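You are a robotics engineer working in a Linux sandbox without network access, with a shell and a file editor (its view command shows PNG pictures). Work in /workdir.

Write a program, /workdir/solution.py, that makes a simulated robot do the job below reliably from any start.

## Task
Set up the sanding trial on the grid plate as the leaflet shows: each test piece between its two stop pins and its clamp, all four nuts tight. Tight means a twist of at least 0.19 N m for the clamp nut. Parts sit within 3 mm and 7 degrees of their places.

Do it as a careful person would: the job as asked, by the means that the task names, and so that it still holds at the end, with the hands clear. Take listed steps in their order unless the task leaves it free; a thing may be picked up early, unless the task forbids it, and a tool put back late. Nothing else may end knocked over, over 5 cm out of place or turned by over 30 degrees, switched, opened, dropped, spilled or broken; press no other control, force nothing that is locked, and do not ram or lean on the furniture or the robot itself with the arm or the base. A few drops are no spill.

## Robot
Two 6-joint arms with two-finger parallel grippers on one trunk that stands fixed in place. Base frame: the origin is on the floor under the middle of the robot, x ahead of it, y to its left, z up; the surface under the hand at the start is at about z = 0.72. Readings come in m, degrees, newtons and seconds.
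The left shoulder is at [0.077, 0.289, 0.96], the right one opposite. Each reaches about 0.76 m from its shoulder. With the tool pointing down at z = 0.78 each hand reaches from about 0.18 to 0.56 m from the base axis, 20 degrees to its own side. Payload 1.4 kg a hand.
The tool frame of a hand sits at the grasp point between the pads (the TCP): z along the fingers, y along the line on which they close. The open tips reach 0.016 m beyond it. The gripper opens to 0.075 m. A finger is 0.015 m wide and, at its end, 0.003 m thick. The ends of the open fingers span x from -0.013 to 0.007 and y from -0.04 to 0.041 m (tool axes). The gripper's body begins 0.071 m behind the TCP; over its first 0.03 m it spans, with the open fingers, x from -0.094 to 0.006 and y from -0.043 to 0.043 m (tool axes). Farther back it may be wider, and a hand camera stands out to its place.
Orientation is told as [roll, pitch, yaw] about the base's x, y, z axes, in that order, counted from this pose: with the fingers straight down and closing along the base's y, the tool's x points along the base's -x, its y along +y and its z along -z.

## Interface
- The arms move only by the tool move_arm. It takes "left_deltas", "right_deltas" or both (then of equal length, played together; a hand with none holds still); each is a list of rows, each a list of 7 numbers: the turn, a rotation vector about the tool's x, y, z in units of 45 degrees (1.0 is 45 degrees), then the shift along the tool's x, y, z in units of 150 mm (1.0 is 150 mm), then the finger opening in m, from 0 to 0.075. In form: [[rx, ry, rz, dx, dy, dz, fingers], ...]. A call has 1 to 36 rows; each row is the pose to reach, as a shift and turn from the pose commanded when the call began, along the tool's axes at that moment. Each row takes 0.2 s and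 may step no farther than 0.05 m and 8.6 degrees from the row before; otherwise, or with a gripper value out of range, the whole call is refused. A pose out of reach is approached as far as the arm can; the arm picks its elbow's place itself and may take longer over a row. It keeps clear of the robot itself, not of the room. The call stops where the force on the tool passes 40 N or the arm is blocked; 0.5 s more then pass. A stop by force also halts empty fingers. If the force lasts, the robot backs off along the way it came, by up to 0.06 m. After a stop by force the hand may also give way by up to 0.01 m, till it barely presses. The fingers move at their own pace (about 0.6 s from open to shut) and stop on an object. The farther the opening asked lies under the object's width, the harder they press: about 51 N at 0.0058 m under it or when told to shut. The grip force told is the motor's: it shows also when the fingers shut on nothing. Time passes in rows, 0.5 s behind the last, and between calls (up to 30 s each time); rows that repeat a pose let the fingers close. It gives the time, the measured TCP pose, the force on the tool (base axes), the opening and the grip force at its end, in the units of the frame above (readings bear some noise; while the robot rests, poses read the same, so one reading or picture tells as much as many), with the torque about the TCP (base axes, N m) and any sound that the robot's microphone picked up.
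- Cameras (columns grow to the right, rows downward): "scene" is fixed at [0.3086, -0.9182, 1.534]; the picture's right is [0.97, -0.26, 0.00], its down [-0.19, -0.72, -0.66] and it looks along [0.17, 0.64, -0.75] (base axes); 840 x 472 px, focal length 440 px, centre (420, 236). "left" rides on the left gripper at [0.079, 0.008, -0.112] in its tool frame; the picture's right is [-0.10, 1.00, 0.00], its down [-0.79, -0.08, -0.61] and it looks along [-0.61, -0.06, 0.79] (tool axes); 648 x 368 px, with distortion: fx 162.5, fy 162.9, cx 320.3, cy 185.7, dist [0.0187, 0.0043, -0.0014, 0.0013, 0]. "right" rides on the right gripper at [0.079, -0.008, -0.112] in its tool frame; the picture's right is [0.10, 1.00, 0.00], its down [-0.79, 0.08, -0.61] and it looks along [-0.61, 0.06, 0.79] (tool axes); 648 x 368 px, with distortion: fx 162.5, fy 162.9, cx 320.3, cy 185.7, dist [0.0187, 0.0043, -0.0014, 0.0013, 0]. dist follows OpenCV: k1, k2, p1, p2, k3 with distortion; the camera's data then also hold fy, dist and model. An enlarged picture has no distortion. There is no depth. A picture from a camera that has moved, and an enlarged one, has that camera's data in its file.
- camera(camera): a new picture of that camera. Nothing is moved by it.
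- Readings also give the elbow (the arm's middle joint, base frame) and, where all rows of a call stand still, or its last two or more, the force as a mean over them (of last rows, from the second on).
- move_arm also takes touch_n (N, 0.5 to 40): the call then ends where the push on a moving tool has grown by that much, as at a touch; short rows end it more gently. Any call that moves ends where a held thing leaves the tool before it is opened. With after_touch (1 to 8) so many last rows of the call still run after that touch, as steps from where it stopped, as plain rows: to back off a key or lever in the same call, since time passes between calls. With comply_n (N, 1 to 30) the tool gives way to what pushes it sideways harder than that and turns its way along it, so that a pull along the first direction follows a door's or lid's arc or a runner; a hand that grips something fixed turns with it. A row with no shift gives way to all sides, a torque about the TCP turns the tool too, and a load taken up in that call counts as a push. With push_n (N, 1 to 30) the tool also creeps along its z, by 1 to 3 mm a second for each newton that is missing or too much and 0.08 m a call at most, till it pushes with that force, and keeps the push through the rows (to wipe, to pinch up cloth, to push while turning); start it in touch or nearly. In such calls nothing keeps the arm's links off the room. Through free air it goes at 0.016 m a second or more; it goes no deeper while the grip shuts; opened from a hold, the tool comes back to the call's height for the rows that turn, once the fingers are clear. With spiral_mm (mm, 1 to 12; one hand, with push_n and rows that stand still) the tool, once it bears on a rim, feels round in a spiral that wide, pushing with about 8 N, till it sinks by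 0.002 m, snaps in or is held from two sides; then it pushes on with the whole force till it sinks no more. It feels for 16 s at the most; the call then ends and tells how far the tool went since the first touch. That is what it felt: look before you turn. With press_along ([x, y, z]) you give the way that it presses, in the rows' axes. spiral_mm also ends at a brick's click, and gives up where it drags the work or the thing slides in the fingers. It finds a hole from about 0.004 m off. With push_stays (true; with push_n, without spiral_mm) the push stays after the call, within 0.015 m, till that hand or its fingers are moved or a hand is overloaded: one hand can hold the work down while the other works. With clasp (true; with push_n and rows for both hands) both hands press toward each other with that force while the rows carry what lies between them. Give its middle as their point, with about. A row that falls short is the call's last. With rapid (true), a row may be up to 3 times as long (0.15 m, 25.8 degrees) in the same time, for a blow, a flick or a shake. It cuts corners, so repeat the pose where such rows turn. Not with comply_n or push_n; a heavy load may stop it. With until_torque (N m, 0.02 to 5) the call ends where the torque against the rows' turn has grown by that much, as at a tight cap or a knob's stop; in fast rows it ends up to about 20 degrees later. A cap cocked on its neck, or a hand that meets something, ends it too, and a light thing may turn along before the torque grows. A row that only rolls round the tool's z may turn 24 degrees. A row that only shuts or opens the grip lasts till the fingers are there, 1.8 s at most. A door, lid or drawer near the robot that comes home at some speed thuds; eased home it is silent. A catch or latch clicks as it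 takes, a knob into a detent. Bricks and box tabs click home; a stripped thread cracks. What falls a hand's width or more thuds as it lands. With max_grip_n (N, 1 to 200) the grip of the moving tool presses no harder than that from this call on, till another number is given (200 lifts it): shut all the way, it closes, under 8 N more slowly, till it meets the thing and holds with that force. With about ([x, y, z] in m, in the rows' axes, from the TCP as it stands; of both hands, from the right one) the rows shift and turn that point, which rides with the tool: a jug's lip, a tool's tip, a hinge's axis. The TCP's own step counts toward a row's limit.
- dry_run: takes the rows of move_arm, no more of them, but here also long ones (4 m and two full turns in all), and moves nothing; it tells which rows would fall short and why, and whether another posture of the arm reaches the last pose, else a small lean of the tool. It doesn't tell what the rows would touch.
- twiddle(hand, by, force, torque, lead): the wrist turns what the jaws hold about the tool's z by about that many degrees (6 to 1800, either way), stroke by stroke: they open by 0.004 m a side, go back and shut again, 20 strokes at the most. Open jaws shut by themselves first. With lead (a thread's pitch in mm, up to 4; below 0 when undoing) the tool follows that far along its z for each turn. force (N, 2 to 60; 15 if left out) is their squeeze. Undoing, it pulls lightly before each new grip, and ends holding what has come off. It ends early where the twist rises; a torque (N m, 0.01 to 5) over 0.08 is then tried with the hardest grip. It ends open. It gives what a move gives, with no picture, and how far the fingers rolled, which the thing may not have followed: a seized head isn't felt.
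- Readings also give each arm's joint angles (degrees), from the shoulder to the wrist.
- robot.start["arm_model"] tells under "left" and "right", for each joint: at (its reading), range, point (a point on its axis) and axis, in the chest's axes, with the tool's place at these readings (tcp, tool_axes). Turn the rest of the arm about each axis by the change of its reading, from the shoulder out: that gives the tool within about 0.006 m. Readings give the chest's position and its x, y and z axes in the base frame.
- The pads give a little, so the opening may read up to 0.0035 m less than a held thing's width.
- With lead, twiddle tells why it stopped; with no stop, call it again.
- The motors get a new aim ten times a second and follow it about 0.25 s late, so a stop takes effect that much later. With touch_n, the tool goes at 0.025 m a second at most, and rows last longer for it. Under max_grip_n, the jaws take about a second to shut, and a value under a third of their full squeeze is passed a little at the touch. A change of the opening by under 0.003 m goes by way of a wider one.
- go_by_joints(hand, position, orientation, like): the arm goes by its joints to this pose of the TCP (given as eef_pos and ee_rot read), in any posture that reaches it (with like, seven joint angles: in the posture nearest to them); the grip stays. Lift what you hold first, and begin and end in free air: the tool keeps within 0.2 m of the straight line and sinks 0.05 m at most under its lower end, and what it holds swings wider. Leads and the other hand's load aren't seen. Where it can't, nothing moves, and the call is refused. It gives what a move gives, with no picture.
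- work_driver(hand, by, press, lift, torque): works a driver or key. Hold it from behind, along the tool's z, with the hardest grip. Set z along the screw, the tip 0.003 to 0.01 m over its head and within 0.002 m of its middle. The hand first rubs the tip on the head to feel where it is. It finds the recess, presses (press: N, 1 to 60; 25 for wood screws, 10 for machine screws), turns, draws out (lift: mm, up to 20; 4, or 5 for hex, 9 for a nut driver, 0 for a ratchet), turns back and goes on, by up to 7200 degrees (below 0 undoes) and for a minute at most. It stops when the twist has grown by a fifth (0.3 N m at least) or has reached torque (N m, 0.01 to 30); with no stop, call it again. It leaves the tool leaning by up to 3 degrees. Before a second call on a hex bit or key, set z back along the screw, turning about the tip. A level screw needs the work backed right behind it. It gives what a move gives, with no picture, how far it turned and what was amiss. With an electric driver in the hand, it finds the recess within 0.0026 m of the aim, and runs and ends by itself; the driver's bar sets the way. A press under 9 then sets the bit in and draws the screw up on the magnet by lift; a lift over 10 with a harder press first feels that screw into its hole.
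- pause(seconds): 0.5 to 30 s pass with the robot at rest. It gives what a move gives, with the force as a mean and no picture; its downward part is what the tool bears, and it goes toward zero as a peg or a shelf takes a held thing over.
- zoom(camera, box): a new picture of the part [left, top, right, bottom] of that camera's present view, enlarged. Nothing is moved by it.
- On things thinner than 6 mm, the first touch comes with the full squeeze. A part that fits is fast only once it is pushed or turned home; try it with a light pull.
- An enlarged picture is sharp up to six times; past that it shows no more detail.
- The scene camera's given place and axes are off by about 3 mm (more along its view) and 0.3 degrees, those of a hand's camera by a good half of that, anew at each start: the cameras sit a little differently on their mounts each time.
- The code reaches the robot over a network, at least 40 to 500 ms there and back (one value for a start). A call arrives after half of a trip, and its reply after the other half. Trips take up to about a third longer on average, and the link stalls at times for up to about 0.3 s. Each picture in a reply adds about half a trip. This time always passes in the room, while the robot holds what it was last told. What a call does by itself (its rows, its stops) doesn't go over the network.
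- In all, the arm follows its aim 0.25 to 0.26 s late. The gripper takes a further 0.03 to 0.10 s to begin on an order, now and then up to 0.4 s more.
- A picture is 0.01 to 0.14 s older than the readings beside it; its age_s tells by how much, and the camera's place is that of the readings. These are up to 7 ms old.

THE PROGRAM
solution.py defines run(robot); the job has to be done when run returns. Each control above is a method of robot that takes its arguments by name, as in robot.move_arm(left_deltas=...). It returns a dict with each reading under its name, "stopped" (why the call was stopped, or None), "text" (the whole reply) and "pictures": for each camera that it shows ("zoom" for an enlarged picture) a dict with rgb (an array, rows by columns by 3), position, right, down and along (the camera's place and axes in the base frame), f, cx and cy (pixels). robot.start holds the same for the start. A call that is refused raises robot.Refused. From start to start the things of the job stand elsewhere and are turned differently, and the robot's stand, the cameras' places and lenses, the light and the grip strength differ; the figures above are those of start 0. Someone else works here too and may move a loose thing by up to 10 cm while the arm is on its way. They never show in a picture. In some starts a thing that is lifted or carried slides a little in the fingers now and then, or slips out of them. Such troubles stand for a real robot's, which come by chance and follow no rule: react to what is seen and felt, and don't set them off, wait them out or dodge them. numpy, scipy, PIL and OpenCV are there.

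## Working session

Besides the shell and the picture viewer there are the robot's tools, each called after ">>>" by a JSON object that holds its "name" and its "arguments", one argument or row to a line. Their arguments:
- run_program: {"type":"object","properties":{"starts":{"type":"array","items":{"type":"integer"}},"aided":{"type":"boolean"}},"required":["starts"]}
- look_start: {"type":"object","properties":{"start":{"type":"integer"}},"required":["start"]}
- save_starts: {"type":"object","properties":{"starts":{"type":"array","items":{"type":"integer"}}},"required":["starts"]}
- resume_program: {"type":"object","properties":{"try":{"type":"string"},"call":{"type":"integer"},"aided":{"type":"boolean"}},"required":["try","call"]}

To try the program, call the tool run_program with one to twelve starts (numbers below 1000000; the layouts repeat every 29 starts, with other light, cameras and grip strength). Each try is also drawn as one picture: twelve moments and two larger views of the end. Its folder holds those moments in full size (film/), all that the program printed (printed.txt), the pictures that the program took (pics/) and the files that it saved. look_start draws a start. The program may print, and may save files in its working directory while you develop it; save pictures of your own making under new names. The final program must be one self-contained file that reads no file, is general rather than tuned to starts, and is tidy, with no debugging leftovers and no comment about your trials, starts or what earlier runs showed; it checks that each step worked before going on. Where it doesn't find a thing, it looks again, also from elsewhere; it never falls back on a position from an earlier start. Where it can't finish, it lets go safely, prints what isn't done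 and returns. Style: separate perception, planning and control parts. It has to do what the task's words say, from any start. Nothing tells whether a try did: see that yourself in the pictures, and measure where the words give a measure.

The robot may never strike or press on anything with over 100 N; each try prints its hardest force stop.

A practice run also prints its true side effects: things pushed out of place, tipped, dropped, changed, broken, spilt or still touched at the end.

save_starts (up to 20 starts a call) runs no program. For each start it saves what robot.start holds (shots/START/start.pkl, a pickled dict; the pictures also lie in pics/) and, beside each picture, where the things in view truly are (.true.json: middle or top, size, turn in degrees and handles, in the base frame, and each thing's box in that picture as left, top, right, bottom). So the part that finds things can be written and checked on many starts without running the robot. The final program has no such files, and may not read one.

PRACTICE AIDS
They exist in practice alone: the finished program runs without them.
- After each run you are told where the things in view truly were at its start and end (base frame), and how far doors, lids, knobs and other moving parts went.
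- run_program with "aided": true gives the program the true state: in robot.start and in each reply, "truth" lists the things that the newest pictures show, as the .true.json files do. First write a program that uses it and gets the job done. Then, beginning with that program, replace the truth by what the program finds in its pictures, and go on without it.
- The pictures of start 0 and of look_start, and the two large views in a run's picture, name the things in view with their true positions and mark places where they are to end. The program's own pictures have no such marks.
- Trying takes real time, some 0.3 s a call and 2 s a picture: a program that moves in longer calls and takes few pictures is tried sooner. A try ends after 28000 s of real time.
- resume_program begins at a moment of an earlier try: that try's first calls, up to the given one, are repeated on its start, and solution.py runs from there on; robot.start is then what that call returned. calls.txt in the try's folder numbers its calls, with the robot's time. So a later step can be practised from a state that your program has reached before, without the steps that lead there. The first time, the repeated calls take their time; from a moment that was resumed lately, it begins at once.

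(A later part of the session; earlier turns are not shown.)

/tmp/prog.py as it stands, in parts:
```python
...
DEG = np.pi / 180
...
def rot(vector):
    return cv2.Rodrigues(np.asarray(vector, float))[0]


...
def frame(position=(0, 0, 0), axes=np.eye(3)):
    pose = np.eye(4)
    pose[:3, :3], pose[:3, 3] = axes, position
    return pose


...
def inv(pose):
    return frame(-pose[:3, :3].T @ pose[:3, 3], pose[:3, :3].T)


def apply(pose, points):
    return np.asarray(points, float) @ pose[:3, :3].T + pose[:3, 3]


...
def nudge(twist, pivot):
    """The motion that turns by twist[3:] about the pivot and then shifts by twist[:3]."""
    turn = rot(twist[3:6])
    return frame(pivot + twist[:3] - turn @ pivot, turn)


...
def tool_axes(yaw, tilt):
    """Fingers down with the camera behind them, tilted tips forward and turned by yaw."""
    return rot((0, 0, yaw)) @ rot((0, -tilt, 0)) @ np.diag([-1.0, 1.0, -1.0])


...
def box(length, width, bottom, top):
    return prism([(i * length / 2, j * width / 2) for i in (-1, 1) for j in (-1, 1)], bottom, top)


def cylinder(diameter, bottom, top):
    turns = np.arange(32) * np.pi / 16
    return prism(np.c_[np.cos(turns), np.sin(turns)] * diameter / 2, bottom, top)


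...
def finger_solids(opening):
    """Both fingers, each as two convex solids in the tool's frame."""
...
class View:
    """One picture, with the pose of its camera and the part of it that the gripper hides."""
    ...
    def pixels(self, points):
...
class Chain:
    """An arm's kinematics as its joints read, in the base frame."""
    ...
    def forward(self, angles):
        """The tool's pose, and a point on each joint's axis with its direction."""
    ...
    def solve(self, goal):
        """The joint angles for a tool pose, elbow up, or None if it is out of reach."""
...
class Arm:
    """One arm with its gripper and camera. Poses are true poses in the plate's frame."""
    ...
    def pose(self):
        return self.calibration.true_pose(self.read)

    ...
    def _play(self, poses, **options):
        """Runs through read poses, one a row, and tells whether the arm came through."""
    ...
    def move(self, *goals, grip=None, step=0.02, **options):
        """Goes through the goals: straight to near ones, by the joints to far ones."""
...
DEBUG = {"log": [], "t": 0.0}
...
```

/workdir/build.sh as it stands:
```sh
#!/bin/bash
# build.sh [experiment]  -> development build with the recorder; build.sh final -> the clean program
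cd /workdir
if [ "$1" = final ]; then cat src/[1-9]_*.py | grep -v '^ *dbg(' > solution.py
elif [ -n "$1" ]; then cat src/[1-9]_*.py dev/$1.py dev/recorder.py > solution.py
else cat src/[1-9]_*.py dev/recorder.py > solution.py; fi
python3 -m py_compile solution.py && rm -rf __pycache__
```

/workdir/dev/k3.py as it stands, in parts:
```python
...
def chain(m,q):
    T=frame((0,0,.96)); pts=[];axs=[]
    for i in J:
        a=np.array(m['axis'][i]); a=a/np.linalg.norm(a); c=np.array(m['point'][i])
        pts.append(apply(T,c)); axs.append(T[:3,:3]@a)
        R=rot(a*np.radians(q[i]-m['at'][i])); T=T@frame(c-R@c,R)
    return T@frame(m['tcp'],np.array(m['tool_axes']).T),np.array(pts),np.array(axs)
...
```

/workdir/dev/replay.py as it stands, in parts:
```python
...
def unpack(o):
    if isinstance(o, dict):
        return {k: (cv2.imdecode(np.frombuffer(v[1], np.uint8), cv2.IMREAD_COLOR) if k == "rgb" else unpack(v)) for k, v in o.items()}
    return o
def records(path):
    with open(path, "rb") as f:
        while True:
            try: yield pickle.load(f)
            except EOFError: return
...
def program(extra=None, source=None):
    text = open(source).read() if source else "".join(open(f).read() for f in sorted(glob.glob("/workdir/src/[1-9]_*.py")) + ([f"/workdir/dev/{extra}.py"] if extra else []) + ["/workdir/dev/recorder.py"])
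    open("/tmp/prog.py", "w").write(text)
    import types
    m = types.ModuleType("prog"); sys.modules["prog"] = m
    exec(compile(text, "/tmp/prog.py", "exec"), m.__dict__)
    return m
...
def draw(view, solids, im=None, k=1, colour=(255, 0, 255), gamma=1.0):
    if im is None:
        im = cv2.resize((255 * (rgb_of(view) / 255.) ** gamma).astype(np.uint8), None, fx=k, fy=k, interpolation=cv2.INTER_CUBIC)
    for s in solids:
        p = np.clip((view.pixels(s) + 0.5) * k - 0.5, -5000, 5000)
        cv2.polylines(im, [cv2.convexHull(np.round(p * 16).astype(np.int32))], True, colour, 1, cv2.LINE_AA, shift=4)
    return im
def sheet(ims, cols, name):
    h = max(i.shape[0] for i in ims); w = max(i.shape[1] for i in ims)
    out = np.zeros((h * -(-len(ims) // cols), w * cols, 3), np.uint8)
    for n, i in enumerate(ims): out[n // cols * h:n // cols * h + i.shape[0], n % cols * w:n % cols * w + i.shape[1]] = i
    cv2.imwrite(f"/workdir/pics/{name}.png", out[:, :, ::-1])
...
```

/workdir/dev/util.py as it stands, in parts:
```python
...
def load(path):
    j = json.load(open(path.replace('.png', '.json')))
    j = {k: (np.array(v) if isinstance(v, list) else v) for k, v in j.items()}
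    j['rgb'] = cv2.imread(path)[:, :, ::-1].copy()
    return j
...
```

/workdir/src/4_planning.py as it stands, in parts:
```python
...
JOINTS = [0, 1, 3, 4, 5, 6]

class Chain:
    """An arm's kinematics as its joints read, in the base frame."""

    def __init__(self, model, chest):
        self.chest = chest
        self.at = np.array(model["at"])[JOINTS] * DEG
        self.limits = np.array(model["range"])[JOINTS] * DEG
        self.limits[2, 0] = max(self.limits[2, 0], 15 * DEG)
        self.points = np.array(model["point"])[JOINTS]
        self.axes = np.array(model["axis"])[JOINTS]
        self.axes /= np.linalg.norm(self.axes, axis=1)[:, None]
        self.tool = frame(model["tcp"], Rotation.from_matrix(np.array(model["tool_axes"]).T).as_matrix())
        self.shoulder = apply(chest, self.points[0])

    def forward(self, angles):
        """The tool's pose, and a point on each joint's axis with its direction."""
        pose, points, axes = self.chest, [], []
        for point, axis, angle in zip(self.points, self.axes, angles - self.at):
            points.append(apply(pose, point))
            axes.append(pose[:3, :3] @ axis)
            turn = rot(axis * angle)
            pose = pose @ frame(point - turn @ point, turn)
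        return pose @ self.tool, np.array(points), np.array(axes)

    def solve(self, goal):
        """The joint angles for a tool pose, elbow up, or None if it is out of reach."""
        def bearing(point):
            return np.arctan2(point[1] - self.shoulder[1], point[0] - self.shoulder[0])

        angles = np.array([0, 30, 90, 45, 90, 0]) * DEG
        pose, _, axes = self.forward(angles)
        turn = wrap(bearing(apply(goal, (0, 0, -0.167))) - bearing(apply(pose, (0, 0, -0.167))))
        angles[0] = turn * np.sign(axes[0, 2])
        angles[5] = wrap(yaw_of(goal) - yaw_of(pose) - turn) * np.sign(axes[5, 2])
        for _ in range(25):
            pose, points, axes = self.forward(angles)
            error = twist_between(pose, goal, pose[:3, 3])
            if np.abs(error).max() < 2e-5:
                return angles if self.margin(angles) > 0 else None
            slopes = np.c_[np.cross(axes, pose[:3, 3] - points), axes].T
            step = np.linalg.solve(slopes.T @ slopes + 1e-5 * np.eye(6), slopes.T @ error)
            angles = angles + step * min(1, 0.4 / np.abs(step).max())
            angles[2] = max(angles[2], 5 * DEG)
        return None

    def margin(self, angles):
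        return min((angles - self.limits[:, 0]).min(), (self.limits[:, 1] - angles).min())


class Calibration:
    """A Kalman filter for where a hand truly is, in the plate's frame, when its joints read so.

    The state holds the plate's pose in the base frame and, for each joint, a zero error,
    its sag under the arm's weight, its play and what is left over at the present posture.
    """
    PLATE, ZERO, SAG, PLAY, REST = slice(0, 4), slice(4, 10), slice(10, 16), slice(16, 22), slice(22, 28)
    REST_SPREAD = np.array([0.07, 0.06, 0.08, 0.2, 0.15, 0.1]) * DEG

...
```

View /workdir/pics/m2_clamp.png

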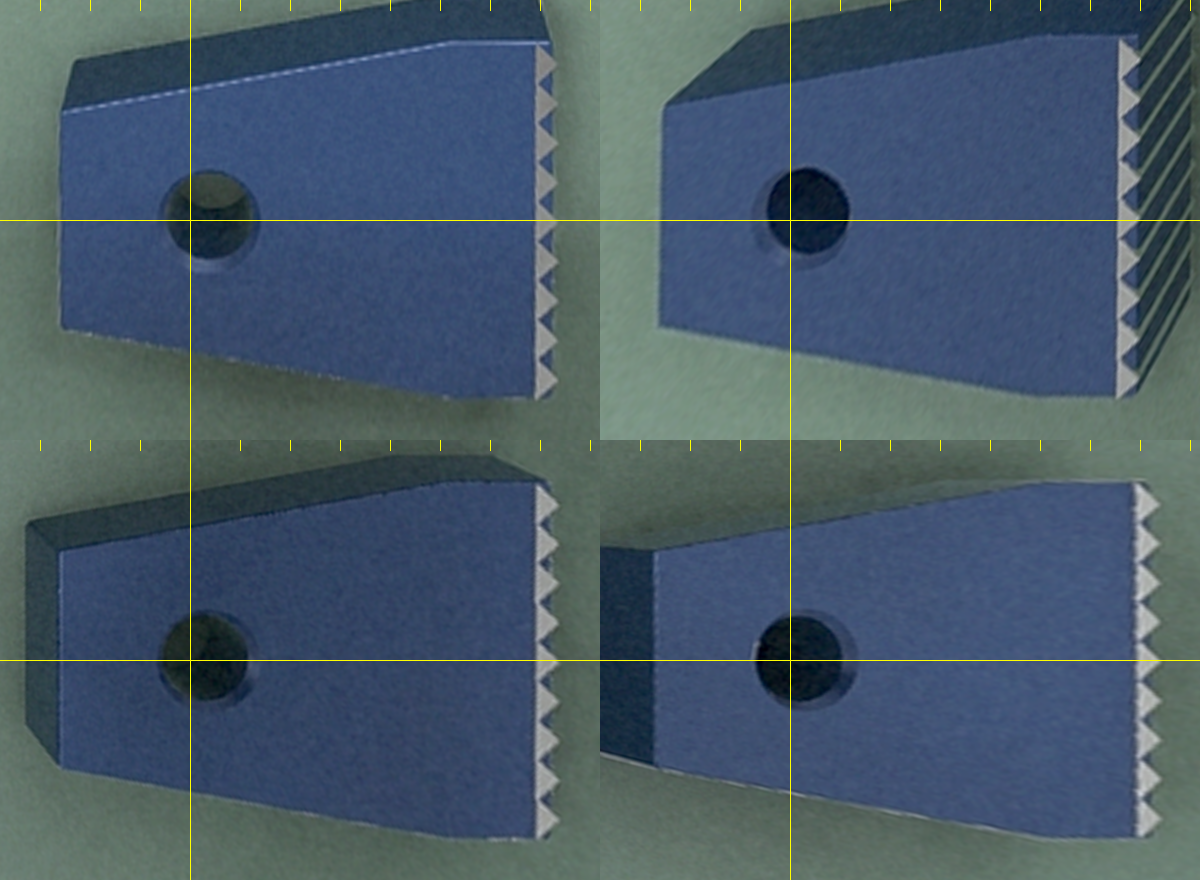

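View /workdir/pics/m2_nut.png

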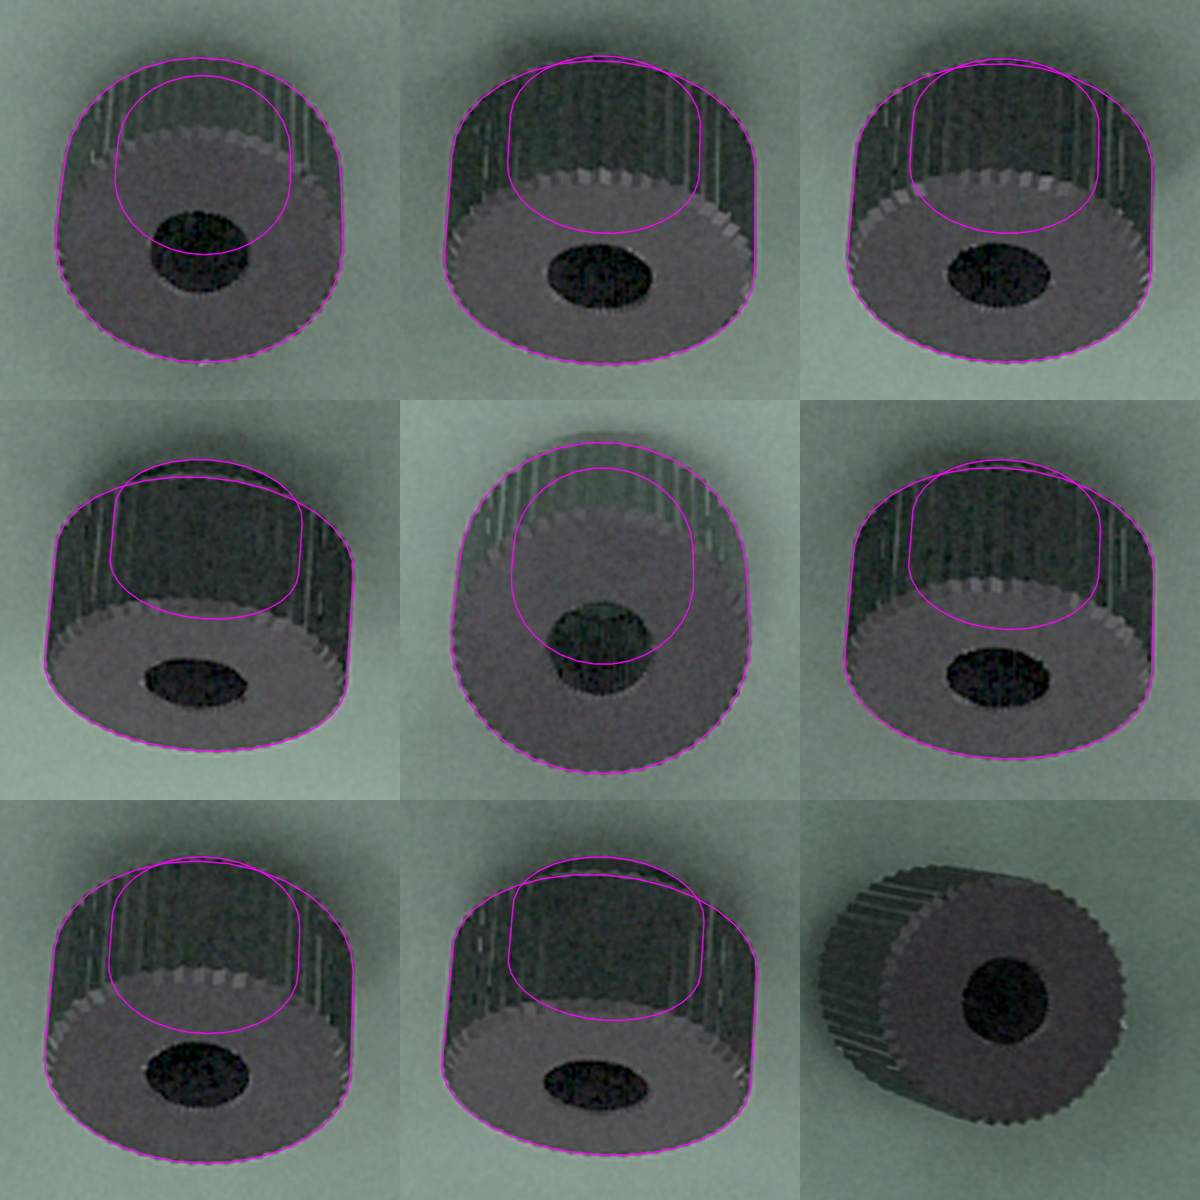

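```bash
cd /workdir; cat > dev/m3.py <<'EOF'
import sys; sys.path.insert(0,'/workdir/dev')
from replay import *
m = program("exp1"); globals().update({k: v for k, v in m.__dict__.items() if not k.startswith("_")})
np.set_printoptions(precision=2, suppress=True, linewidth=200)
folder, side = sys.argv[1], sys.argv[2]
it = records(folder + "/calls.pkl"); st = next(it)
ch = Chain(st["arm_model"][side], frame(st["chest position"], np.array(st["chest axes"]).T))
def rd(r): return frame(r[side + "_eef_pos"], Rotation.from_euler("xyz", r[side + "_ee_rot"], degrees=True).as_matrix() @ tool_axes(0, 0))
cmd = rd(st); q0 = ch.solve(cmd)
for n, (name, kw, r) in enumerate(it, 1):
    if name != "move_arm" or side + "_deltas" not in kw: continue
    rows = np.array(kw[side + "_deltas"]); 
    path = [cmd] + [cmd @ frame(w[3:6] * .15, rot(w[:3] * 45 * DEG)) for w in rows]
    cmd = path[-1]; qs = [ch.solve(p) for p in path[-5:]]; q = ch.solve(rd(r))
    if any(x is None for x in qs): continue
    print(n, len(rows), "lag", (qs[-1] - q) / DEG, "last move", (qs[-1] - qs[0]) / DEG, "q", (q / DEG).round(), "F", np.array(r[side + "_force"]), "*" if any("out of" in k for k in r) else "")
EOF
python3 dev/m3.py runs/008_start12 right; python3 - <<'EOF'
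import pickle
st=pickle.load(open('/workdir/runs/008_start12/calls.pkl','rb'))
print(st['arm_model']['right']); print([k for k in st])
EOF
```

```text
2 12 lag [ 0.02 -0.79  0.58  0.24  0.2   0.28] last move [ 9.94 -1.93  1.46  0.43 -0.17  9.87] q [17. 15. 89. 75. 90. 17.] F [2.6 0.8 0.4] 
5 7 lag [ 0.05  0.42  0.03  0.12 -0.27  0.38] last move [-1.1   7.04  3.38 -9.04 -0.2   1.44] q [ 15.  26. 100.  56.  90.  20.] F [-1.1  0.2  0.8] 
8 7 lag [ 0.11 -0.09  0.11 -0.4  -0.17 -0.39] last move [  4.99  -4.9   11.91 -19.39  -0.54 -10.21] q [ 26.  15. 124.  19.  90.   1.] F [2.4 0.4 0. ] 
11 11 lag [-0.03 -0.07  0.41  0.32 -0.18  0.61] last move [-1.95  1.05  0.63  2.95 -0.04  8.48] q [ 16.  18. 125.  37.  90.  44.] F [0.8 0.5 0.7] 
14 11 lag [ 0.02  0.13  0.03  0.1  -0.31 -0.32] last move [-0.31  0.72  0.86 -6.37 -0.53 -6.35] q [ 13.  18. 129.   0.  86.   0.] F [ 4.1  1.1 -1.8] 
17 13 lag [-0.25  0.31 -0.29  0.1   0.05 -0.05] last move [-7.53  0.73 -5.87 10.26  0.57 -3.61] q [-37.  22.  79.  81.  90. -24.] F [-8.7  6.4 -5.9] 
19 6 lag [ 0.22  0.92 -1.37  0.53 -0.18  0.06] last move [  6.72   9.01 -13.98  -3.69  -2.54   7.29] q [-26.  36.  57.  74.  86. -12.] F [-10.9   5.7  -4.7] 
21 11 lag [ 0.24 -0.37  1.45 -0.61  0.26  0.21] last move [ 4.69  4.86 -2.78 -1.38  0.72  2.78] q [ 2. 67. 41. 63. 89.  4.] F [15.2  0.6  0.4] 
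24 9 lag [-0.27 -0.46  0.1  -0.12 -0.62 -0.45] last move [ -1.49  -4.81  10.92  -9.1   -5.37 -10.67] q [ -3.  48.  83.  29.  69. -36.] F [ 1.5  0.8 -0.5] 
27 14 lag [ 0.14 -0.23 -0.27  0.52  0.2   0.28] last move [ 1.56  0.1   0.14 -0.48  5.89 11.65] q [  8.  47.  84.  28. 110.  45.] F [3.6 0.4 0.3] 
30 8 lag [-0.34 -0.55  0.41 -0.43 -0.38 -0.19] last move [ -1.93  -3.18   9.06 -11.99  -7.27 -14.62] q [  3.  37. 108.  -3.  91.   5.] F [ 3.5 -0.3 -1.9] 
33 7 lag [-0.21  0.15  0.02 -0.17 -0.16 -0.18] last move [-4.19  1.09 -3.9  15.17 -0.24 -0.25] q [-8. 36. 98. 37. 90.  4.] F [-1.9  0.6  1.3] 
36 9 lag [-0.34 -0.59  0.6  -0.51 -0.55 -0.51] last move [ -1.88  -1.98   5.69  -6.45  -5.58 -11.12] q [-15.  28. 119.  14.  68. -38.] F [ 2.5 -1.4 -0.6] 
39 14 lag [ 0.1  -0.04 -0.14  0.01  0.23  0.2 ] last move [ 2.4   0.25  0.33 -0.75  6.86 13.65] q [ -0.  27. 121.  12. 111.  47.] F [-1.8  0.  -0.4] 
42 8 lag [-0.28 -0.48  0.33 -0.11 -0.71 -0.33] last move [ -2.61  -1.71   7.14 -11.85  -7.55 -15.31] q [ -7.  20. 140. -18.  91.   5.] F [ 1.8  0.4 -1.7] 
45 8 lag [-0.61 -0.82  0.06  0.9  -0.26 -0.44] last move [-11.41  -1.4   -0.93  14.23  -0.26  -0.36] q [-36.  13. 136.  23.  90.   4.] F [ 0.6 -0.6 -0.4] 
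48 9 lag [ -4.99  -3.38   5.85  -5.35  -8.08 -16.57] last move [ -3.35  -2.17   4.42  -4.5   -5.98 -12.47] q [-44.   6. 147.  13.  74. -28.] F [ 2.5 -6.4 -2.1] *
51 13 lag [ -3.67  -7.43  13.61 -20.07  -6.39 -14.9 ] last move [ 3.11  0.18  1.95 -4.04  5.46 10.6 ] q [-24.   2. 153.   6. 113.  52.] F [-3.9  0.   1.7] 
57 9 lag [ 16.38 -24.34  34.09 -24.81   4.12 -20.15] last move [  7.83   6.93 -12.19  12.6    1.57  -3.47] q [-20.  32. 107.  34.  90.   4.] F [-1.8  0.4  1. ] 
60 9 lag [  9.05 -18.53  22.98  -9.77  -3.96 -28.49] last move [ -4.13   0.17   1.61  -1.31  -7.87 -13.92] q [-28.  24. 124.  13.  68. -39.] F [ 1.2 -0.1 -0.4] 
63 15 lag [ 14.81 -19.56  36.34 -38.88  -0.7  -23.92] last move [ 2.77  1.17  1.68 -4.97  5.88 10.54] q [-13.  23. 126.  11. 111.  47.] F [ 0.3 -0.1  0.4] 
66 8 lag [  3.66  -9.4   25.83 -29.06 -16.7  -27.39] last move [ -7.04   3.31   3.05  -8.61 -13.42 -16.93] q [-20.  16. 146. -19.  91.   5.] F [ 2.  -0.3 -0.4] 
69 8 lag [ 21.56 -41.6   64.26 -37.58   3.37 -14.92] last move [ -1.51  13.84 -31.86  31.81   3.83   2.64] q [-28.  72.  30.  68.  90.   4.] F [ 2.6 -0.8  1.5] 
72 9 lag [ 17.66 -25.05  30.18 -14.48  -2.   -19.36] last move [ -2.75  -2.04   6.15  -4.74  -6.96 -12.38] q [-33.  50.  81.  30.  69. -37.] F [ 3.6 -1.7  0.5] 
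75 14 lag [ 20.67 -28.81  42.47 -34.81   0.49 -17.75] last move [ 2.07  0.02  1.54 -3.53  6.55 11.85] q [-23.  49.  79.  30. 110.  45.] F [-2.3  0.2 -0.5] 
78 8 lag [ 16.09 -21.54  29.84 -23.48  -8.95 -18.09] last move [ -3.73  -0.51   5.31  -8.8  -10.85 -15.12] q [-27.  39. 105.  -3.  91.   5.] F [ 3.2 -0.2 -1.5] 
81 11 lag [  6.47 -25.23  22.84 -14.15  -4.13 -28.01] last move [-6.9  -1.7  -4.02 12.57  0.92 -7.02] q [-49.  20.  85.  77.  90. -16.] F [ 4.8 -5.6  1.9] 
{'at': [-36.86, 24.83, 0.0, 81.43, 73.25, 90.91, -36.66], 'range': [[-148.0, 173.0], [-88.0, 118.0], [0.0, 0.0], [2.0, 175.0], [-88.0, 88.0], [2.0, 178.0], [-118.0, 118.0]], 'point': [[0.06, -0.3, -0.0409], [0.076, -0.312, 0.0], [0.076, -0.312, 0.0], [0.1647, -0.3785, 0.2396], [0.3663, -0.5296, 0.2286], [0.3984, -0.5537, 0.1549], [0.3667, -0.5307, 0.1193]], 'axis': [[0.0, 0.0, 1.0], [0.5999, 0.8001, 0.0], [0.0, 0.0, 0.0], [0.5999, 0.8001, 0.0], [0.5999, 0.8001, 0.0], [-0.8001, 0.5998, -0.0086], [-0.0027, -0.0179, -0.9998]], 'slides': [False, False, False, False, False, False, False], 'tcp': [0.3224, -0.5329, -0.0115], 'tool_axes': [[-1.0, 0.0036, 0.0026], [0.0035, 0.9998, -0.0179], [-0.0027, -0.0179, -0.9998]]}
['stopped', 'text', 'time_s', 'left_eef_pos', 'left_ee_rot', 'left_force', 'left_wrist_torque', 'left_opening', 'left_grasp_force', 'left_joint angles', 'left_elbow', 'right_eef_pos', 'right_ee_rot', 'right_force', 'right_wrist_torque', 'right_opening', 'right_grasp_force', 'right_joint angles', 'right_elbow', 'chest position', 'chest axes', 'pictures', 'arm_model']
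```

```bash
cd /workdir; cat > dev/exp2.py <<'EOF'
def run(robot):
    R = Arm(robot, "right")
    rows = DEBUG["rows"] = []
    def jog(dq, n):
        q = R.angles; start = R.chain.forward(q)[0]
        R._play([R.read @ inv(start) @ R.chain.forward(q + dq * (k + 1) / n)[0] for k in range(n)] + [R.read @ inv(start) @ R.chain.forward(q + dq)[0]])
        return (R.angles - q) / DEG
    for x, y, z, yaw, tilt in ((.30, -.25, .86, 0, 0), (.50, -.1, .86, 0, 0), (.55, -.3, .86, 0, 35)):
        R.move(frame((x, y, z), tool_axes(yaw * DEG, tilt * DEG)))
        if x == .30:
            v = View(robot.start["pictures"]["scene"], np.ones(3)); c = v.pixels(apply(R.pose, (0, 0, -.1))).astype(int)
            robot.zoom(camera="scene", box=[int(c[0]) - 140, int(c[1]) - 79, int(c[0]) + 140, int(c[1]) + 79])
        s = np.array([1, 1, -1, 1, 1, 1]) * DEG
        total = np.zeros(6); cmd = 0
        print(x, y, tilt)
        for d, n in ((2.5, 6), (0.5, 2), (0.15, 1), (0.15, 1), (-.3, 1), (-.3, 1), (-.3, 1), (-.3, 1), (-.3, 1), (-.3, 1), (-.5, 2), (-1, 3), (2, 1), (.3, 1), (-2.5, 5), (-.3, 1)):
            got = jog(s * d, n) * s / DEG; total += got; cmd += d
            with np.printoptions(precision=2, suppress=True): print("  ", d, "got", got, "lag", cmd - total, R.force)
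EOF
./build.sh exp2
```

```text
(no output)
```

>>> {"name": "run_program", "arguments": {
  "starts": [12,3]
}}

```text
start 12: the program crashed; ended at 24 s after 18 calls; force stops 0; side effects: none; picture: runs/009_start12/film.png
truly, at the start (base frame, m): beech test piece middle [0.269, 0.15, 0.734], turned -106.0 degrees; stop pin middle [0.571, -0.215, 0.743], turned -108.0 degrees; stop pin middle [0.559, -0.253, 0.743], turned -108.0 degrees; side clamp middle [0.221, -0.32, 0.725], turned -104.0 degrees; primed test piece middle [0.253, 0.237, 0.734], turned -84.0 degrees; stop pin middle [0.546, -0.291, 0.743], turned -108.0 degrees; stop pin middle [0.534, -0.329, 0.743], turned -108.0 degrees; side clamp middle [0.266, -0.452, 0.725], turned -86.0 degrees; brass test piece middle [0.57, 0.036, 0.734], turned -52.0 degrees; stop pin middle [0.609, -0.227, 0.743], turned -108.0 degrees; stop pin middle [0.597, -0.265, 0.743], turned -108.0 degrees; side clamp middle [0.304, -0.324, 0.725], turned -84.0 degrees; lacquered test piece middle [0.449, 0.142, 0.734], turned -69.0 degrees; stop pin middle [0.584, -0.303, 0.743], turned -108.0 degrees; stop pin middle [0.572, -0.341, 0.743], turned -108.0 degrees; side clamp middle [0.452, -0.347, 0.725], turned -2.0 degrees
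truly, at the end (base frame, m): beech test piece middle [0.269, 0.15, 0.734], turned -106.0 degrees; stop pin middle [0.571, -0.215, 0.743], turned -108.0 degrees; stop pin middle [0.559, -0.253, 0.743], turned -108.0 degrees; side clamp middle [0.221, -0.32, 0.725], turned -104.0 degrees; primed test piece middle [0.253, 0.237, 0.734], turned -84.0 degrees; stop pin middle [0.546, -0.291, 0.743], turned -108.0 degrees; stop pin middle [0.534, -0.329, 0.743], turned -108.0 degrees; side clamp middle [0.266, -0.452, 0.725], turned -86.0 degrees; brass test piece middle [0.57, 0.036, 0.734], turned -52.0 degrees; stop pin middle [0.609, -0.227, 0.743], turned -108.0 degrees; stop pin middle [0.597, -0.265, 0.743], turned -108.0 degrees; side clamp middle [0.304, -0.324, 0.725], turned -84.0 degrees; lacquered test piece middle [0.449, 0.142, 0.734], turned -69.0 degrees; stop pin middle [0.584, -0.303, 0.743], turned -108.0 degrees; stop pin middle [0.572, -0.341, 0.743], turned -108.0 degrees; side clamp middle [0.452, -0.347, 0.725], turned -2.0 degrees
0.3 -0.25 0
   2.5 got [2.28 2.04 2.24 2.05 2.38 2.29] lag [0.22 0.46 0.26 0.45 0.12 0.21] [-1.3 -0.5  0.2]
   0.5 got [0.17 0.41 0.41 0.46 0.21 0.08] lag [0.54 0.55 0.34 0.49 0.42 0.63] [-2.  -0.9  0.6]
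   0.15 got [0.04 0.37 0.36 0.35 0.11 0.44] lag [0.66 0.33 0.13 0.29 0.45 0.35] [-1.3 -0.7 -0.3]
   0.15 got [0.5  0.36 0.46 0.32 0.34 0.6 ] lag [ 0.31  0.12 -0.18  0.12  0.26 -0.1 ] [4.  1.8 0.4]
   -0.3 got [0.04 0.05 0.03 0.11 0.07 0.04] lag [-0.03 -0.23 -0.51 -0.28 -0.11 -0.44] [0.  0.3 0.5]
   -0.3 got [-0.33 -0.27 -0.48 -0.49 -0.24 -0.23] lag [ 0.   -0.26 -0.33 -0.09 -0.18 -0.51] [2.2 0.9 0.5]
   -0.3 got [-0.23 -0.41 -0.33 -0.19 -0.13 -0.63] lag [-0.07 -0.15 -0.3  -0.2  -0.35 -0.18] [1.4 0.8 0.3]
   -0.3 got [-0.38 -0.16 -0.02 -0.11 -0.14 -0.28] lag [ 0.01 -0.3  -0.58 -0.39 -0.51 -0.2 ] [ 1.8  0.8 -0.2]
   -0.3 got [-0.41 -0.26 -0.2  -0.08 -0.57 -0.41] lag [ 0.12 -0.34 -0.69 -0.61 -0.23 -0.09] [1.6 1.1 0.3]
   -0.3 got [-0.08 -0.24 -0.43 -0.41 -0.06  0.02] lag [-0.1  -0.4  -0.56 -0.5  -0.48 -0.4 ] [ 2.9 -0.1  0.2]
   -0.5 got [-0.47 -0.83 -0.77 -0.69 -0.56 -0.37] lag [-0.13 -0.07 -0.28 -0.32 -0.42 -0.53] [ 0.3  0.2 -0.8]
   -1 got [-0.92 -0.86 -1.04 -1.   -0.96 -1.03] lag [-0.2  -0.22 -0.25 -0.32 -0.46 -0.5 ] [-0.2  1.1 -0.7]
   2 got [1.84 1.34 1.74 1.67 1.57 1.74] lag [-0.04  0.44  0.01  0.01 -0.03 -0.24] [-2.6 -0.4  0.1]
   0.3 got [0.39 0.41 0.13 0.08 0.22 0.29] lag [-0.13  0.32  0.18  0.23  0.05 -0.24] [-1.  -0.4 -0.1]
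   -2.5 got [-2.83 -1.61 -1.54 -1.85 -2.15 -2.54] lag [ 0.2  -0.57 -0.78 -0.42 -0.3  -0.2 ] [ 1.6  0.8 -0.4]
   -0.3 got [-0.11 -0.3  -0.35 -0.27 -0.06 -0.01] lag [ 0.01 -0.57 -0.72 -0.46 -0.53 -0.49] [3.7 1.6 0.5]
Traceback (most recent call last):
  File "solution.py", line 881, in run
    _run(Recorder(robot))
    ~~~~^^^^^^^^^^^^^^^^^
  File "solution.py", line 838, in run
    R.move(frame((x, y, z), tool_axes(yaw * DEG, tilt * DEG)))
    ~~~~~~^^^^^^^^^^^^^^^^^^^^^^^^^^^^^^^^^^^^^^^^^^^^^^^^^^^^
  File "solution.py", line 769, in move
    read, next_angles = self.aim(goal)
                        ~~~~~~~~^^^^^^
  File "solution.py", line 761, in aim
    raise Trouble(f"the {self.side} hand cannot reach {np.round(goal[:3, 3], 3)}")
<run_path>.Trouble: the right hand cannot reach [ 0.5  -0.1   0.86]

start 3: the program crashed; ended at 26 s after 18 calls; force stops 0; side effects: none; picture: runs/009_start3/film.png
truly, at the start (base frame, m): beech test piece middle [0.412, 0.038, 0.734], turned -85.0 degrees; stop pin middle [0.623, -0.484, 0.743], turned -110.0 degrees; stop pin middle [0.609, -0.522, 0.743], turned -110.0 degrees; side clamp middle [0.328, -0.453, 0.725], turned -67.0 degrees; primed test piece middle [0.367, 0.153, 0.734], turned -102.0 degrees; stop pin middle [0.595, -0.559, 0.743], turned -110.0 degrees; stop pin middle [0.581, -0.597, 0.743], turned -110.0 degrees; side clamp middle [0.302, -0.52, 0.725], turned -103.0 degrees; brass test piece middle [0.645, -0.063, 0.734], turned -25.0 degrees; stop pin middle [0.66, -0.498, 0.743], turned -110.0 degrees; stop pin middle [0.646, -0.535, 0.743], turned -110.0 degrees; side clamp middle [0.488, -0.509, 0.725], turned 175.0 degrees; lacquered test piece middle [0.542, 0.137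, 0.734], turned 142.0 degrees; stop pin middle [0.632, -0.573, 0.743], turned -110.0 degrees; stop pin middle [0.619, -0.61, 0.743], turned -110.0 degrees; side clamp middle [0.407, -0.513, 0.725], turned -95.0 degrees
truly, at the end (base frame, m): beech test piece middle [0.412, 0.038, 0.734], turned -85.0 degrees; stop pin middle [0.623, -0.484, 0.743], turned -110.0 degrees; stop pin middle [0.609, -0.522, 0.743], turned -110.0 degrees; side clamp middle [0.328, -0.453, 0.725], turned -67.0 degrees; primed test piece middle [0.367, 0.153, 0.734], turned -102.0 degrees; stop pin middle [0.595, -0.559, 0.743], turned -110.0 degrees; stop pin middle [0.581, -0.597, 0.743], turned -110.0 degrees; side clamp middle [0.302, -0.52, 0.725], turned -103.0 degrees; brass test piece middle [0.645, -0.063, 0.734], turned -25.0 degrees; stop pin middle [0.66, -0.498, 0.743], turned -110.0 degrees; stop pin middle [0.646, -0.535, 0.743], turned -110.0 degrees; side clamp middle [0.488, -0.509, 0.725], turned 175.0 degrees; lacquered test piece middle [0.542, 0.137, 0.734], turned 142.0 degrees; stop pin middle [0.632, -0.573, 0.743], turned -110.0 degrees; stop pin middle [0.619, -0.61, 0.743], turned -110.0 degrees; side clamp middle [0.407, -0.513, 0.725], turned -95.0 degrees
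0.3 -0.25 0
   2.5 got [2.21 2.28 1.84 1.8  2.4  2.31] lag [0.29 0.22 0.66 0.7  0.1  0.19] [-0.9 -1.1 -0.7]
   0.5 got [0.32 0.47 0.5  0.64 0.38 0.12] lag [0.47 0.25 0.65 0.56 0.22 0.56] [-0.8 -0.4 -0.3]
   0.15 got [-0.    0.03  0.01 -0.02  0.   -0.  ] lag [0.63 0.37 0.79 0.73 0.37 0.72] [-0.4 -0.8  0.2]
   0.15 got [0.43 0.29 0.33 0.1  0.18 0.33] lag [0.35 0.23 0.61 0.78 0.34 0.54] [-2.4 -0.4 -0.3]
   -0.3 got [-0.06  0.01  0.01 -0.    0.   -0.06] lag [ 0.11 -0.07  0.3   0.48  0.04  0.3 ] [-0.9 -0.9  0.9]
   -0.3 got [-0.17 -0.1  -0.31 -0.1  -0.02  0.03] lag [-0.03 -0.27  0.31  0.28 -0.24 -0.03] [1.1 0.5 0.3]
   -0.3 got [-0.14 -0.09 -0.07  0.12 -0.02 -0.14] lag [-0.19 -0.48  0.07 -0.14 -0.53 -0.2 ] [ 5.4  1.2 -1.2]
   -0.3 got [-0.33 -0.13 -0.33 -0.37 -0.26 -0.24] lag [-0.16 -0.65  0.1  -0.06 -0.56 -0.26] [1.4 0.  0.2]
   -0.3 got [-0.63 -0.43 -0.25 -0.21 -0.31 -0.44] lag [ 0.18 -0.52  0.05 -0.15 -0.55 -0.13] [ 2.   1.  -0.7]
   -0.3 got [-0.4  -0.55 -0.37 -0.31 -0.3  -0.3 ] lag [ 0.28 -0.27  0.12 -0.14 -0.55 -0.12] [0.9 0.4 0. ]
   -0.5 got [-0.16 -0.33 -0.43 -0.49 -0.32 -0.56] lag [-0.06 -0.45  0.05 -0.15 -0.73 -0.06] [1.9 0.4 0.2]
   -1 got [-1.1  -0.98 -1.11 -1.07 -1.14 -0.9 ] lag [ 0.04 -0.47  0.17 -0.08 -0.59 -0.16] [1.5 0.7 0.6]
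   2 got [1.72 1.18 1.38 1.11 1.44 1.53] lag [ 0.32  0.35  0.79  0.81 -0.03  0.31] [-2.5 -0.9 -1.2]
   0.3 got [0.21 0.66 0.7  0.52 0.31 0.21] lag [ 0.4  -0.01  0.39  0.6  -0.04  0.4 ] [-0.7 -1.  -0.8]
   -2.5 got [-2.12 -2.13 -2.54 -2.14 -1.89 -1.72] lag [ 0.02 -0.38  0.44  0.23 -0.64 -0.38] [ 0.4  0.4 -1.3]
   -0.3 got [-0.22 -0.39 -0.29 -0.38 -0.43 -0.62] lag [-0.06 -0.29  0.43  0.31 -0.51 -0.06] [1.8 0.8 0.8]
Traceback (most recent call last):
  File "solution.py", line 881, in run
    _run(Recorder(robot))
    ~~~~^^^^^^^^^^^^^^^^^
  File "solution.py", line 838, in run
    R.move(frame((x, y, z), tool_axes(yaw * DEG, tilt * DEG)))
    ~~~~~~^^^^^^^^^^^^^^^^^^^^^^^^^^^^^^^^^^^^^^^^^^^^^^^^^^^^
  File "solution.py", line 769, in move
    read, next_angles = self.aim(goal)
                        ~~~~~~~~^^^^^^
  File "solution.py", line 761, in aim
    raise Trouble(f"the {self.side} hand cannot reach {np.round(goal[:3, 3], 3)}")
<run_path>.Trouble: the right hand cannot reach [ 0.5  -0.1   0.86]
```

```bash
cd /workdir; cat > dev/m4.py <<'EOF'
import sys; sys.path.insert(0,'/workdir/dev')
from replay import *
m = program("exp1"); globals().update({k: v for k, v in m.__dict__.items() if not k.startswith("_")})
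ims = []
for folder in ("runs/009_start12", "runs/009_start3"):
    it = records(folder + "/calls.pkl"); st = next(it); r1 = next(it)[2]; r = unpack(next(it)[2]); side = "right"
    T = frame(r1[side + "_eef_pos"], Rotation.from_euler("xyz", r1[side + "_ee_rot"], degrees=True).as_matrix() @ tool_axes(0, 0))
    v = View(r["pictures"]["zoom"], np.ones(3)); print(v.pose[:3, 3])
    S = finger_solids(.075) + [box(100, 86, -101, -71) + (-.044, 0, 0), box(42, 42, -135, -93) + (.079, 0, 0), cylinder(60, -200, -100)]
    ims += [draw(v, [], k=2, gamma=.6), draw(v, [apply(T, s) for s in S], k=2, gamma=.6)]
sheet([i[:, 300:1000] for i in ims], 2, "m4")
EOF
python3 dev/m4.py
```

```text
[ 0.0575 -0.1132  1.8239]
[0.2723 0.4761 1.5516]
```

View /workdir/pics/m4.png

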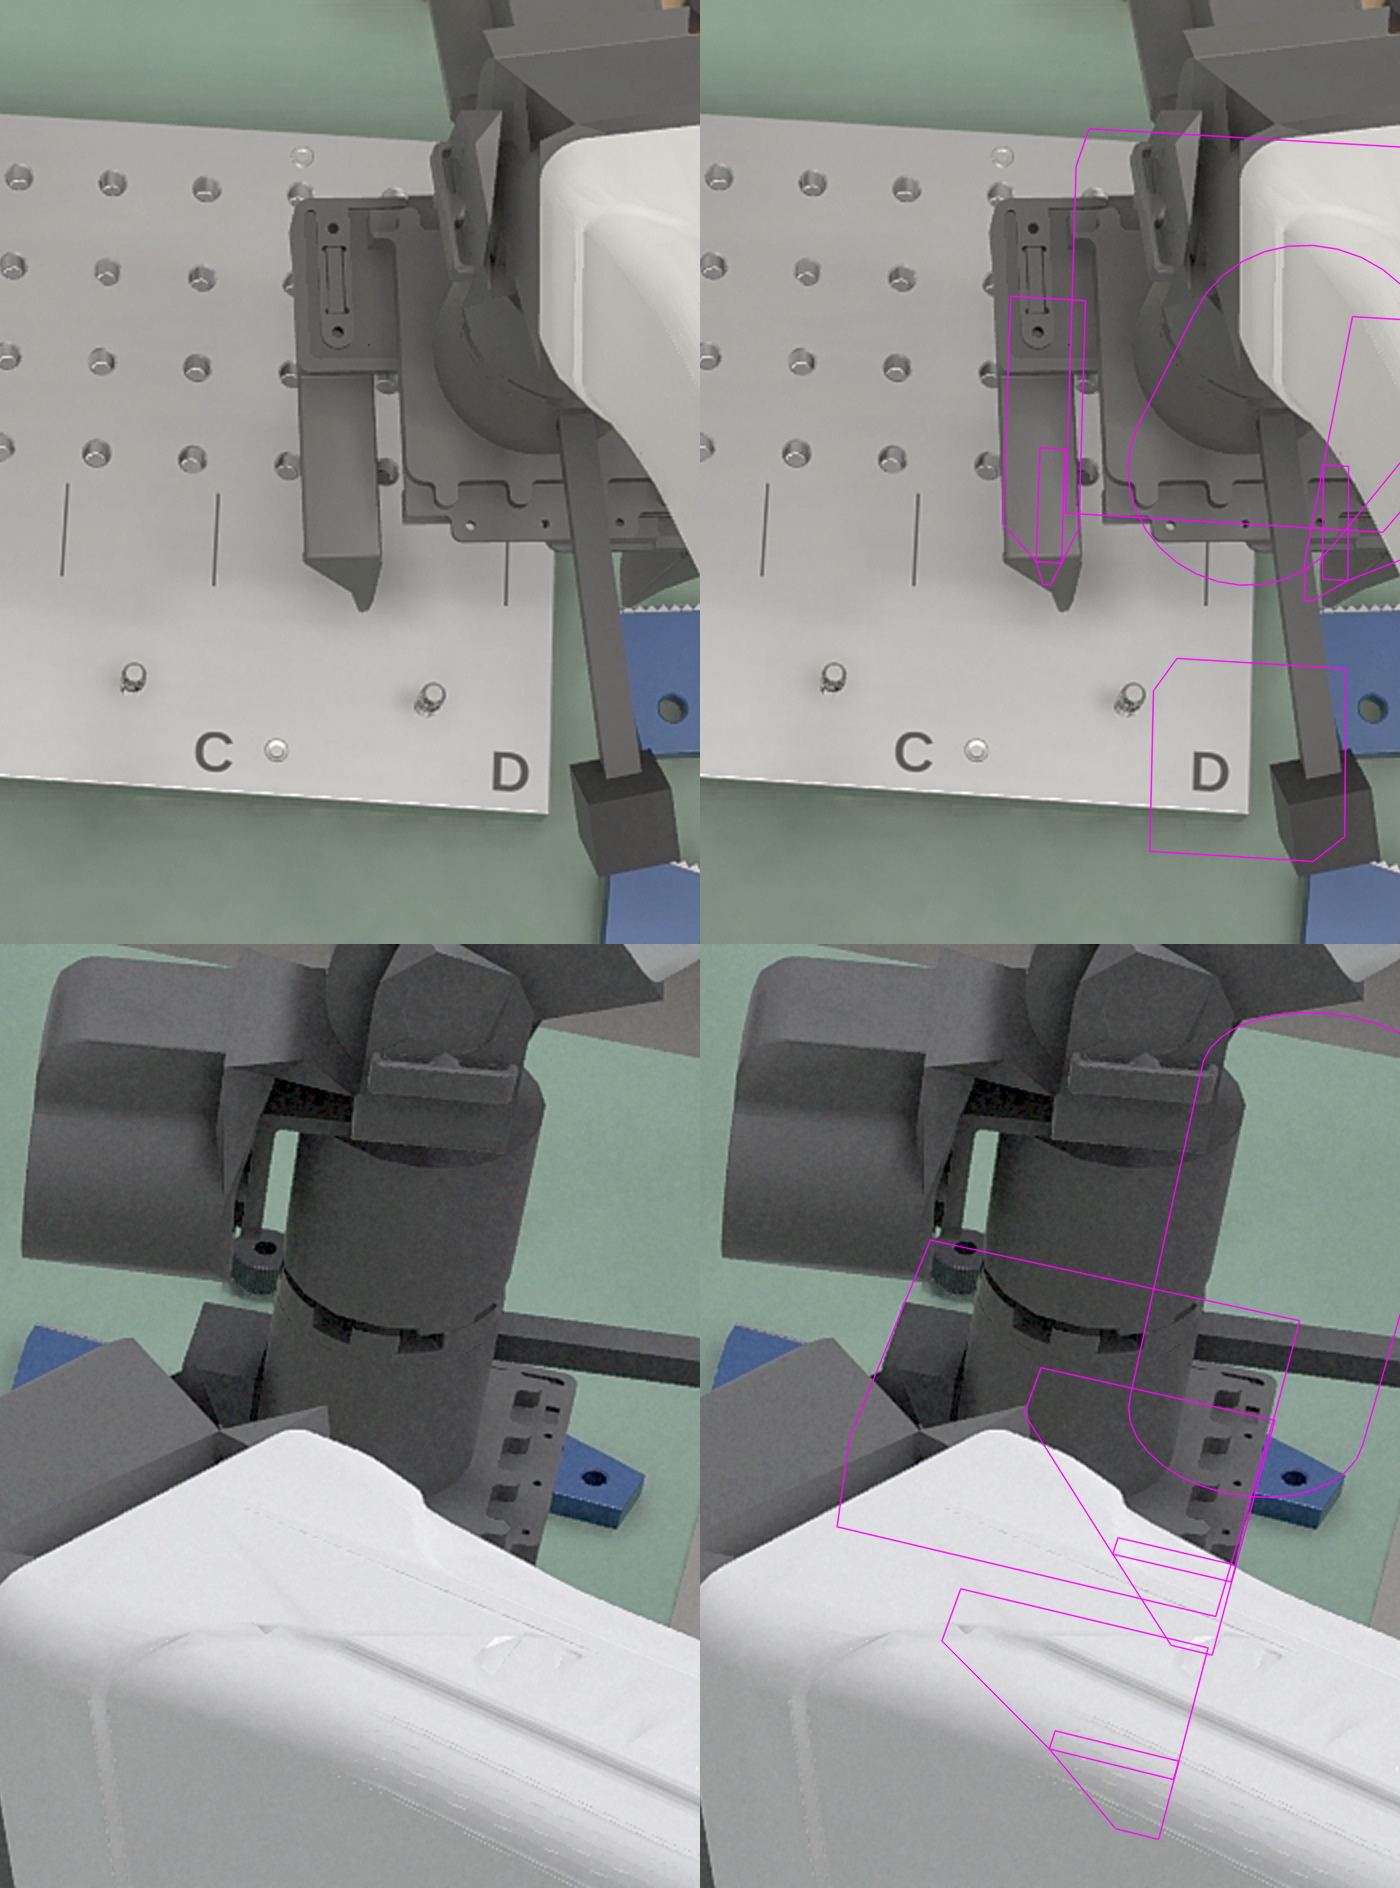

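```bash
cd /workdir; cp -r src /tmp/src_v1; python3 - <<'EOF'
import re
p='/workdir/src/4_planning.py'; s=open(p).read()
a=s.index('class Chain:'); b=s.index('class Calibration:')
s=s[:a]+'''class Chain:
    """An arm's kinematics as its joints read, in the base frame."""

    def __init__(self, model, chest):
        self.at = np.array(model["at"])[JOINTS] * DEG
        self.limits = np.array(model["range"])[JOINTS] * DEG
        self.limits[2, 0] = max(self.limits[2, 0], 12 * DEG)
        self.points = apply(chest, np.array(model["point"])[JOINTS])
        self.axes = np.array(model["axis"])[JOINTS] @ chest[:3, :3].T
        self.axes /= np.linalg.norm(self.axes, axis=1)[:, None]
        self.tool = chest @ frame(model["tcp"], Rotation.from_matrix(np.array(model["tool_axes"]).T).as_matrix())
        self.shoulder = self.points[0]
        wrist = self.points[5] + self.axes[5] * ((self.points[4] - self.points[5]) @ self.axes[5])
        self.wrist = np.r_[apply(inv(self.tool), wrist), 1]
        self.lengths = np.linalg.norm(np.diff(np.r_[self.points[1:4], [wrist]], axis=0), axis=1)
        self.zero = self.at - self._posture(self.tool)

    def forward(self, angles):
        """The tool's pose, and a point on each joint's axis with its direction."""
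        pose, points, axes = np.eye(4), [], []
        for point, axis, angle in zip(self.points, self.axes, angles - self.at):
            points.append(apply(pose, point))
            axes.append(pose[:3, :3] @ axis)
            pose = pose @ nudge(np.r_[0, 0, 0, axis * angle], point)
        return pose @ self.tool, np.array(points), np.array(axes)

    def _posture(self, tools):
        upper, fore, hand = self.lengths
        x, y, z = np.moveaxis((tools @ self.wrist)[..., :3] - self.shoulder, -1, 0)
        bearing = np.arctan2(y, x)
        outward, across = (np.stack([np.cos(a), np.sin(a), 0 * a], -1) for a in (bearing, bearing + np.pi / 2))
        fingers = tools[..., :3, 2]
        pitch = np.arctan2((fingers * outward).sum(-1), -fingers[..., 2])
        out = np.hypot(x, y) - np.linalg.norm((self.points[1] - self.shoulder)[:2]) - hand * np.sin(pitch)
        up = z - (self.points[1] - self.shoulder)[2] + hand * np.cos(pitch)
        elbow = np.arccos(np.clip((out ** 2 + up ** 2 - upper ** 2 - fore ** 2) / (2 * upper * fore), -1, 1))
        lift = np.arctan2(out, up) - np.arctan2(fore * np.sin(elbow), upper + fore * np.cos(elbow))
        swing = np.arccos(np.clip((fingers * across).sum(-1), -1, 1))
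        roll = np.arctan2((tools[..., :3, 0] * across).sum(-1), (tools[..., :3, 1] * across).sum(-1))
        return np.stack([bearing, lift, elbow, -pitch - lift - elbow, swing, -roll], -1)

    def solve(self, tools):
        """The joint angles, elbow up, for one tool pose or many."""
        return self._posture(tools) + self.zero

    def margin(self, angles):
        """How far the joints stay from their limits; below zero where a pose is out of reach."""
        return np.minimum(angles - self.limits[:, 0], self.limits[:, 1] - angles).min(-1)


'''+s[b:]
open(p,'w').write(s)
EOF
cat > /tmp/t.py <<'EOF'
import sys; sys.path.insert(0,'/workdir/dev')
from replay import *
m = program(); globals().update({k: v for k, v in m.__dict__.items() if not k.startswith("_")})
np.set_printoptions(precision=2, suppress=True, linewidth=200)
for s in (0,5,12):
  st = pickle.load(open(f"/workdir/shots/{s}/start.pkl","rb"))
  for side in ("left","right"):
    ch = Chain(st["arm_model"][side], frame(st["chest position"], np.array(st["chest axes"]).T))
    rng = np.random.default_rng(0)
    Q = rng.uniform([-60,0,30,-40,50,-110],[60,70,140,80,130,110],(200,6))*DEG
    Q = Q[np.abs(Q[:,1:4].sum(1)-np.pi)<1]
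    T = np.array([ch.forward(q)[0] for q in Q])
    print(side, np.abs(ch.solve(T)-Q).max(0)/DEG, ch.lengths, ch.zero/DEG, ch.limits[[0,5]].ravel()/DEG)
EOF
python3 /tmp/t.py
```

```text
Traceback (most recent call last):
  File "/tmp/t.py", line 3, in <module>
    m = program(); globals().update({k: v for k, v in m.__dict__.items() if not k.startswith("_")})
  File "/workdir/dev/replay.py", line 35, in program
    exec(compile(text, "/tmp/prog.py", "exec"), m.__dict__)
    ~~~~^^^^^^^^^^^^^^^^^^^^^^^^^^^^^^^^^^^^^^^^^^^^^^^^^^^
  File "/tmp/prog.py", line 862, in <module>
    _run = run
           ^^^
NameError: name 'run' is not defined
```

```bash
cd /workdir; sed -i 's/m = program();/m = program("exp2");/' /tmp/t.py; python3 /tmp/t.py
```

```text
left [185.42   0.02   0.06   0.03  78.79   0.01] [0.26 0.25 0.07] [ 66.92  -0.01  13.77 166.24  -0.6    0.01] [-148.  173. -118.  118.]
right [  0.     0.02   0.04   0.02   0.   307.12] [0.26 0.25 0.07] [  0.02   0.02  13.73 166.25   0.   -89.28] [-148.  173. -118.  118.]
left [184.88   0.02   0.03   0.02  80.07   0.  ] [0.26 0.25 0.07] [ 66.38   0.01  13.78 166.21   0.68   0.01] [-148.  173. -118.  118.]
right [  0.     0.02   0.04   0.02   0.01 286.82] [0.26 0.25 0.07] [  0.03  -0.01  13.77 166.24   0.   -68.98] [-148.  173. -118.  118.]
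left [159.26   0.03   0.07   0.04  80.09   0.  ] [0.26 0.25 0.07] [ 40.77   0.01  13.73 166.25   0.7   -0.01] [-148.  173. -118.  118.]
right [  0.     0.02   0.05   0.03   0.01 291.16] [0.26 0.25 0.07] [  0.03  -0.01  13.77 166.24  -0.   -73.33] [-148.  173. -118.  118.]
```

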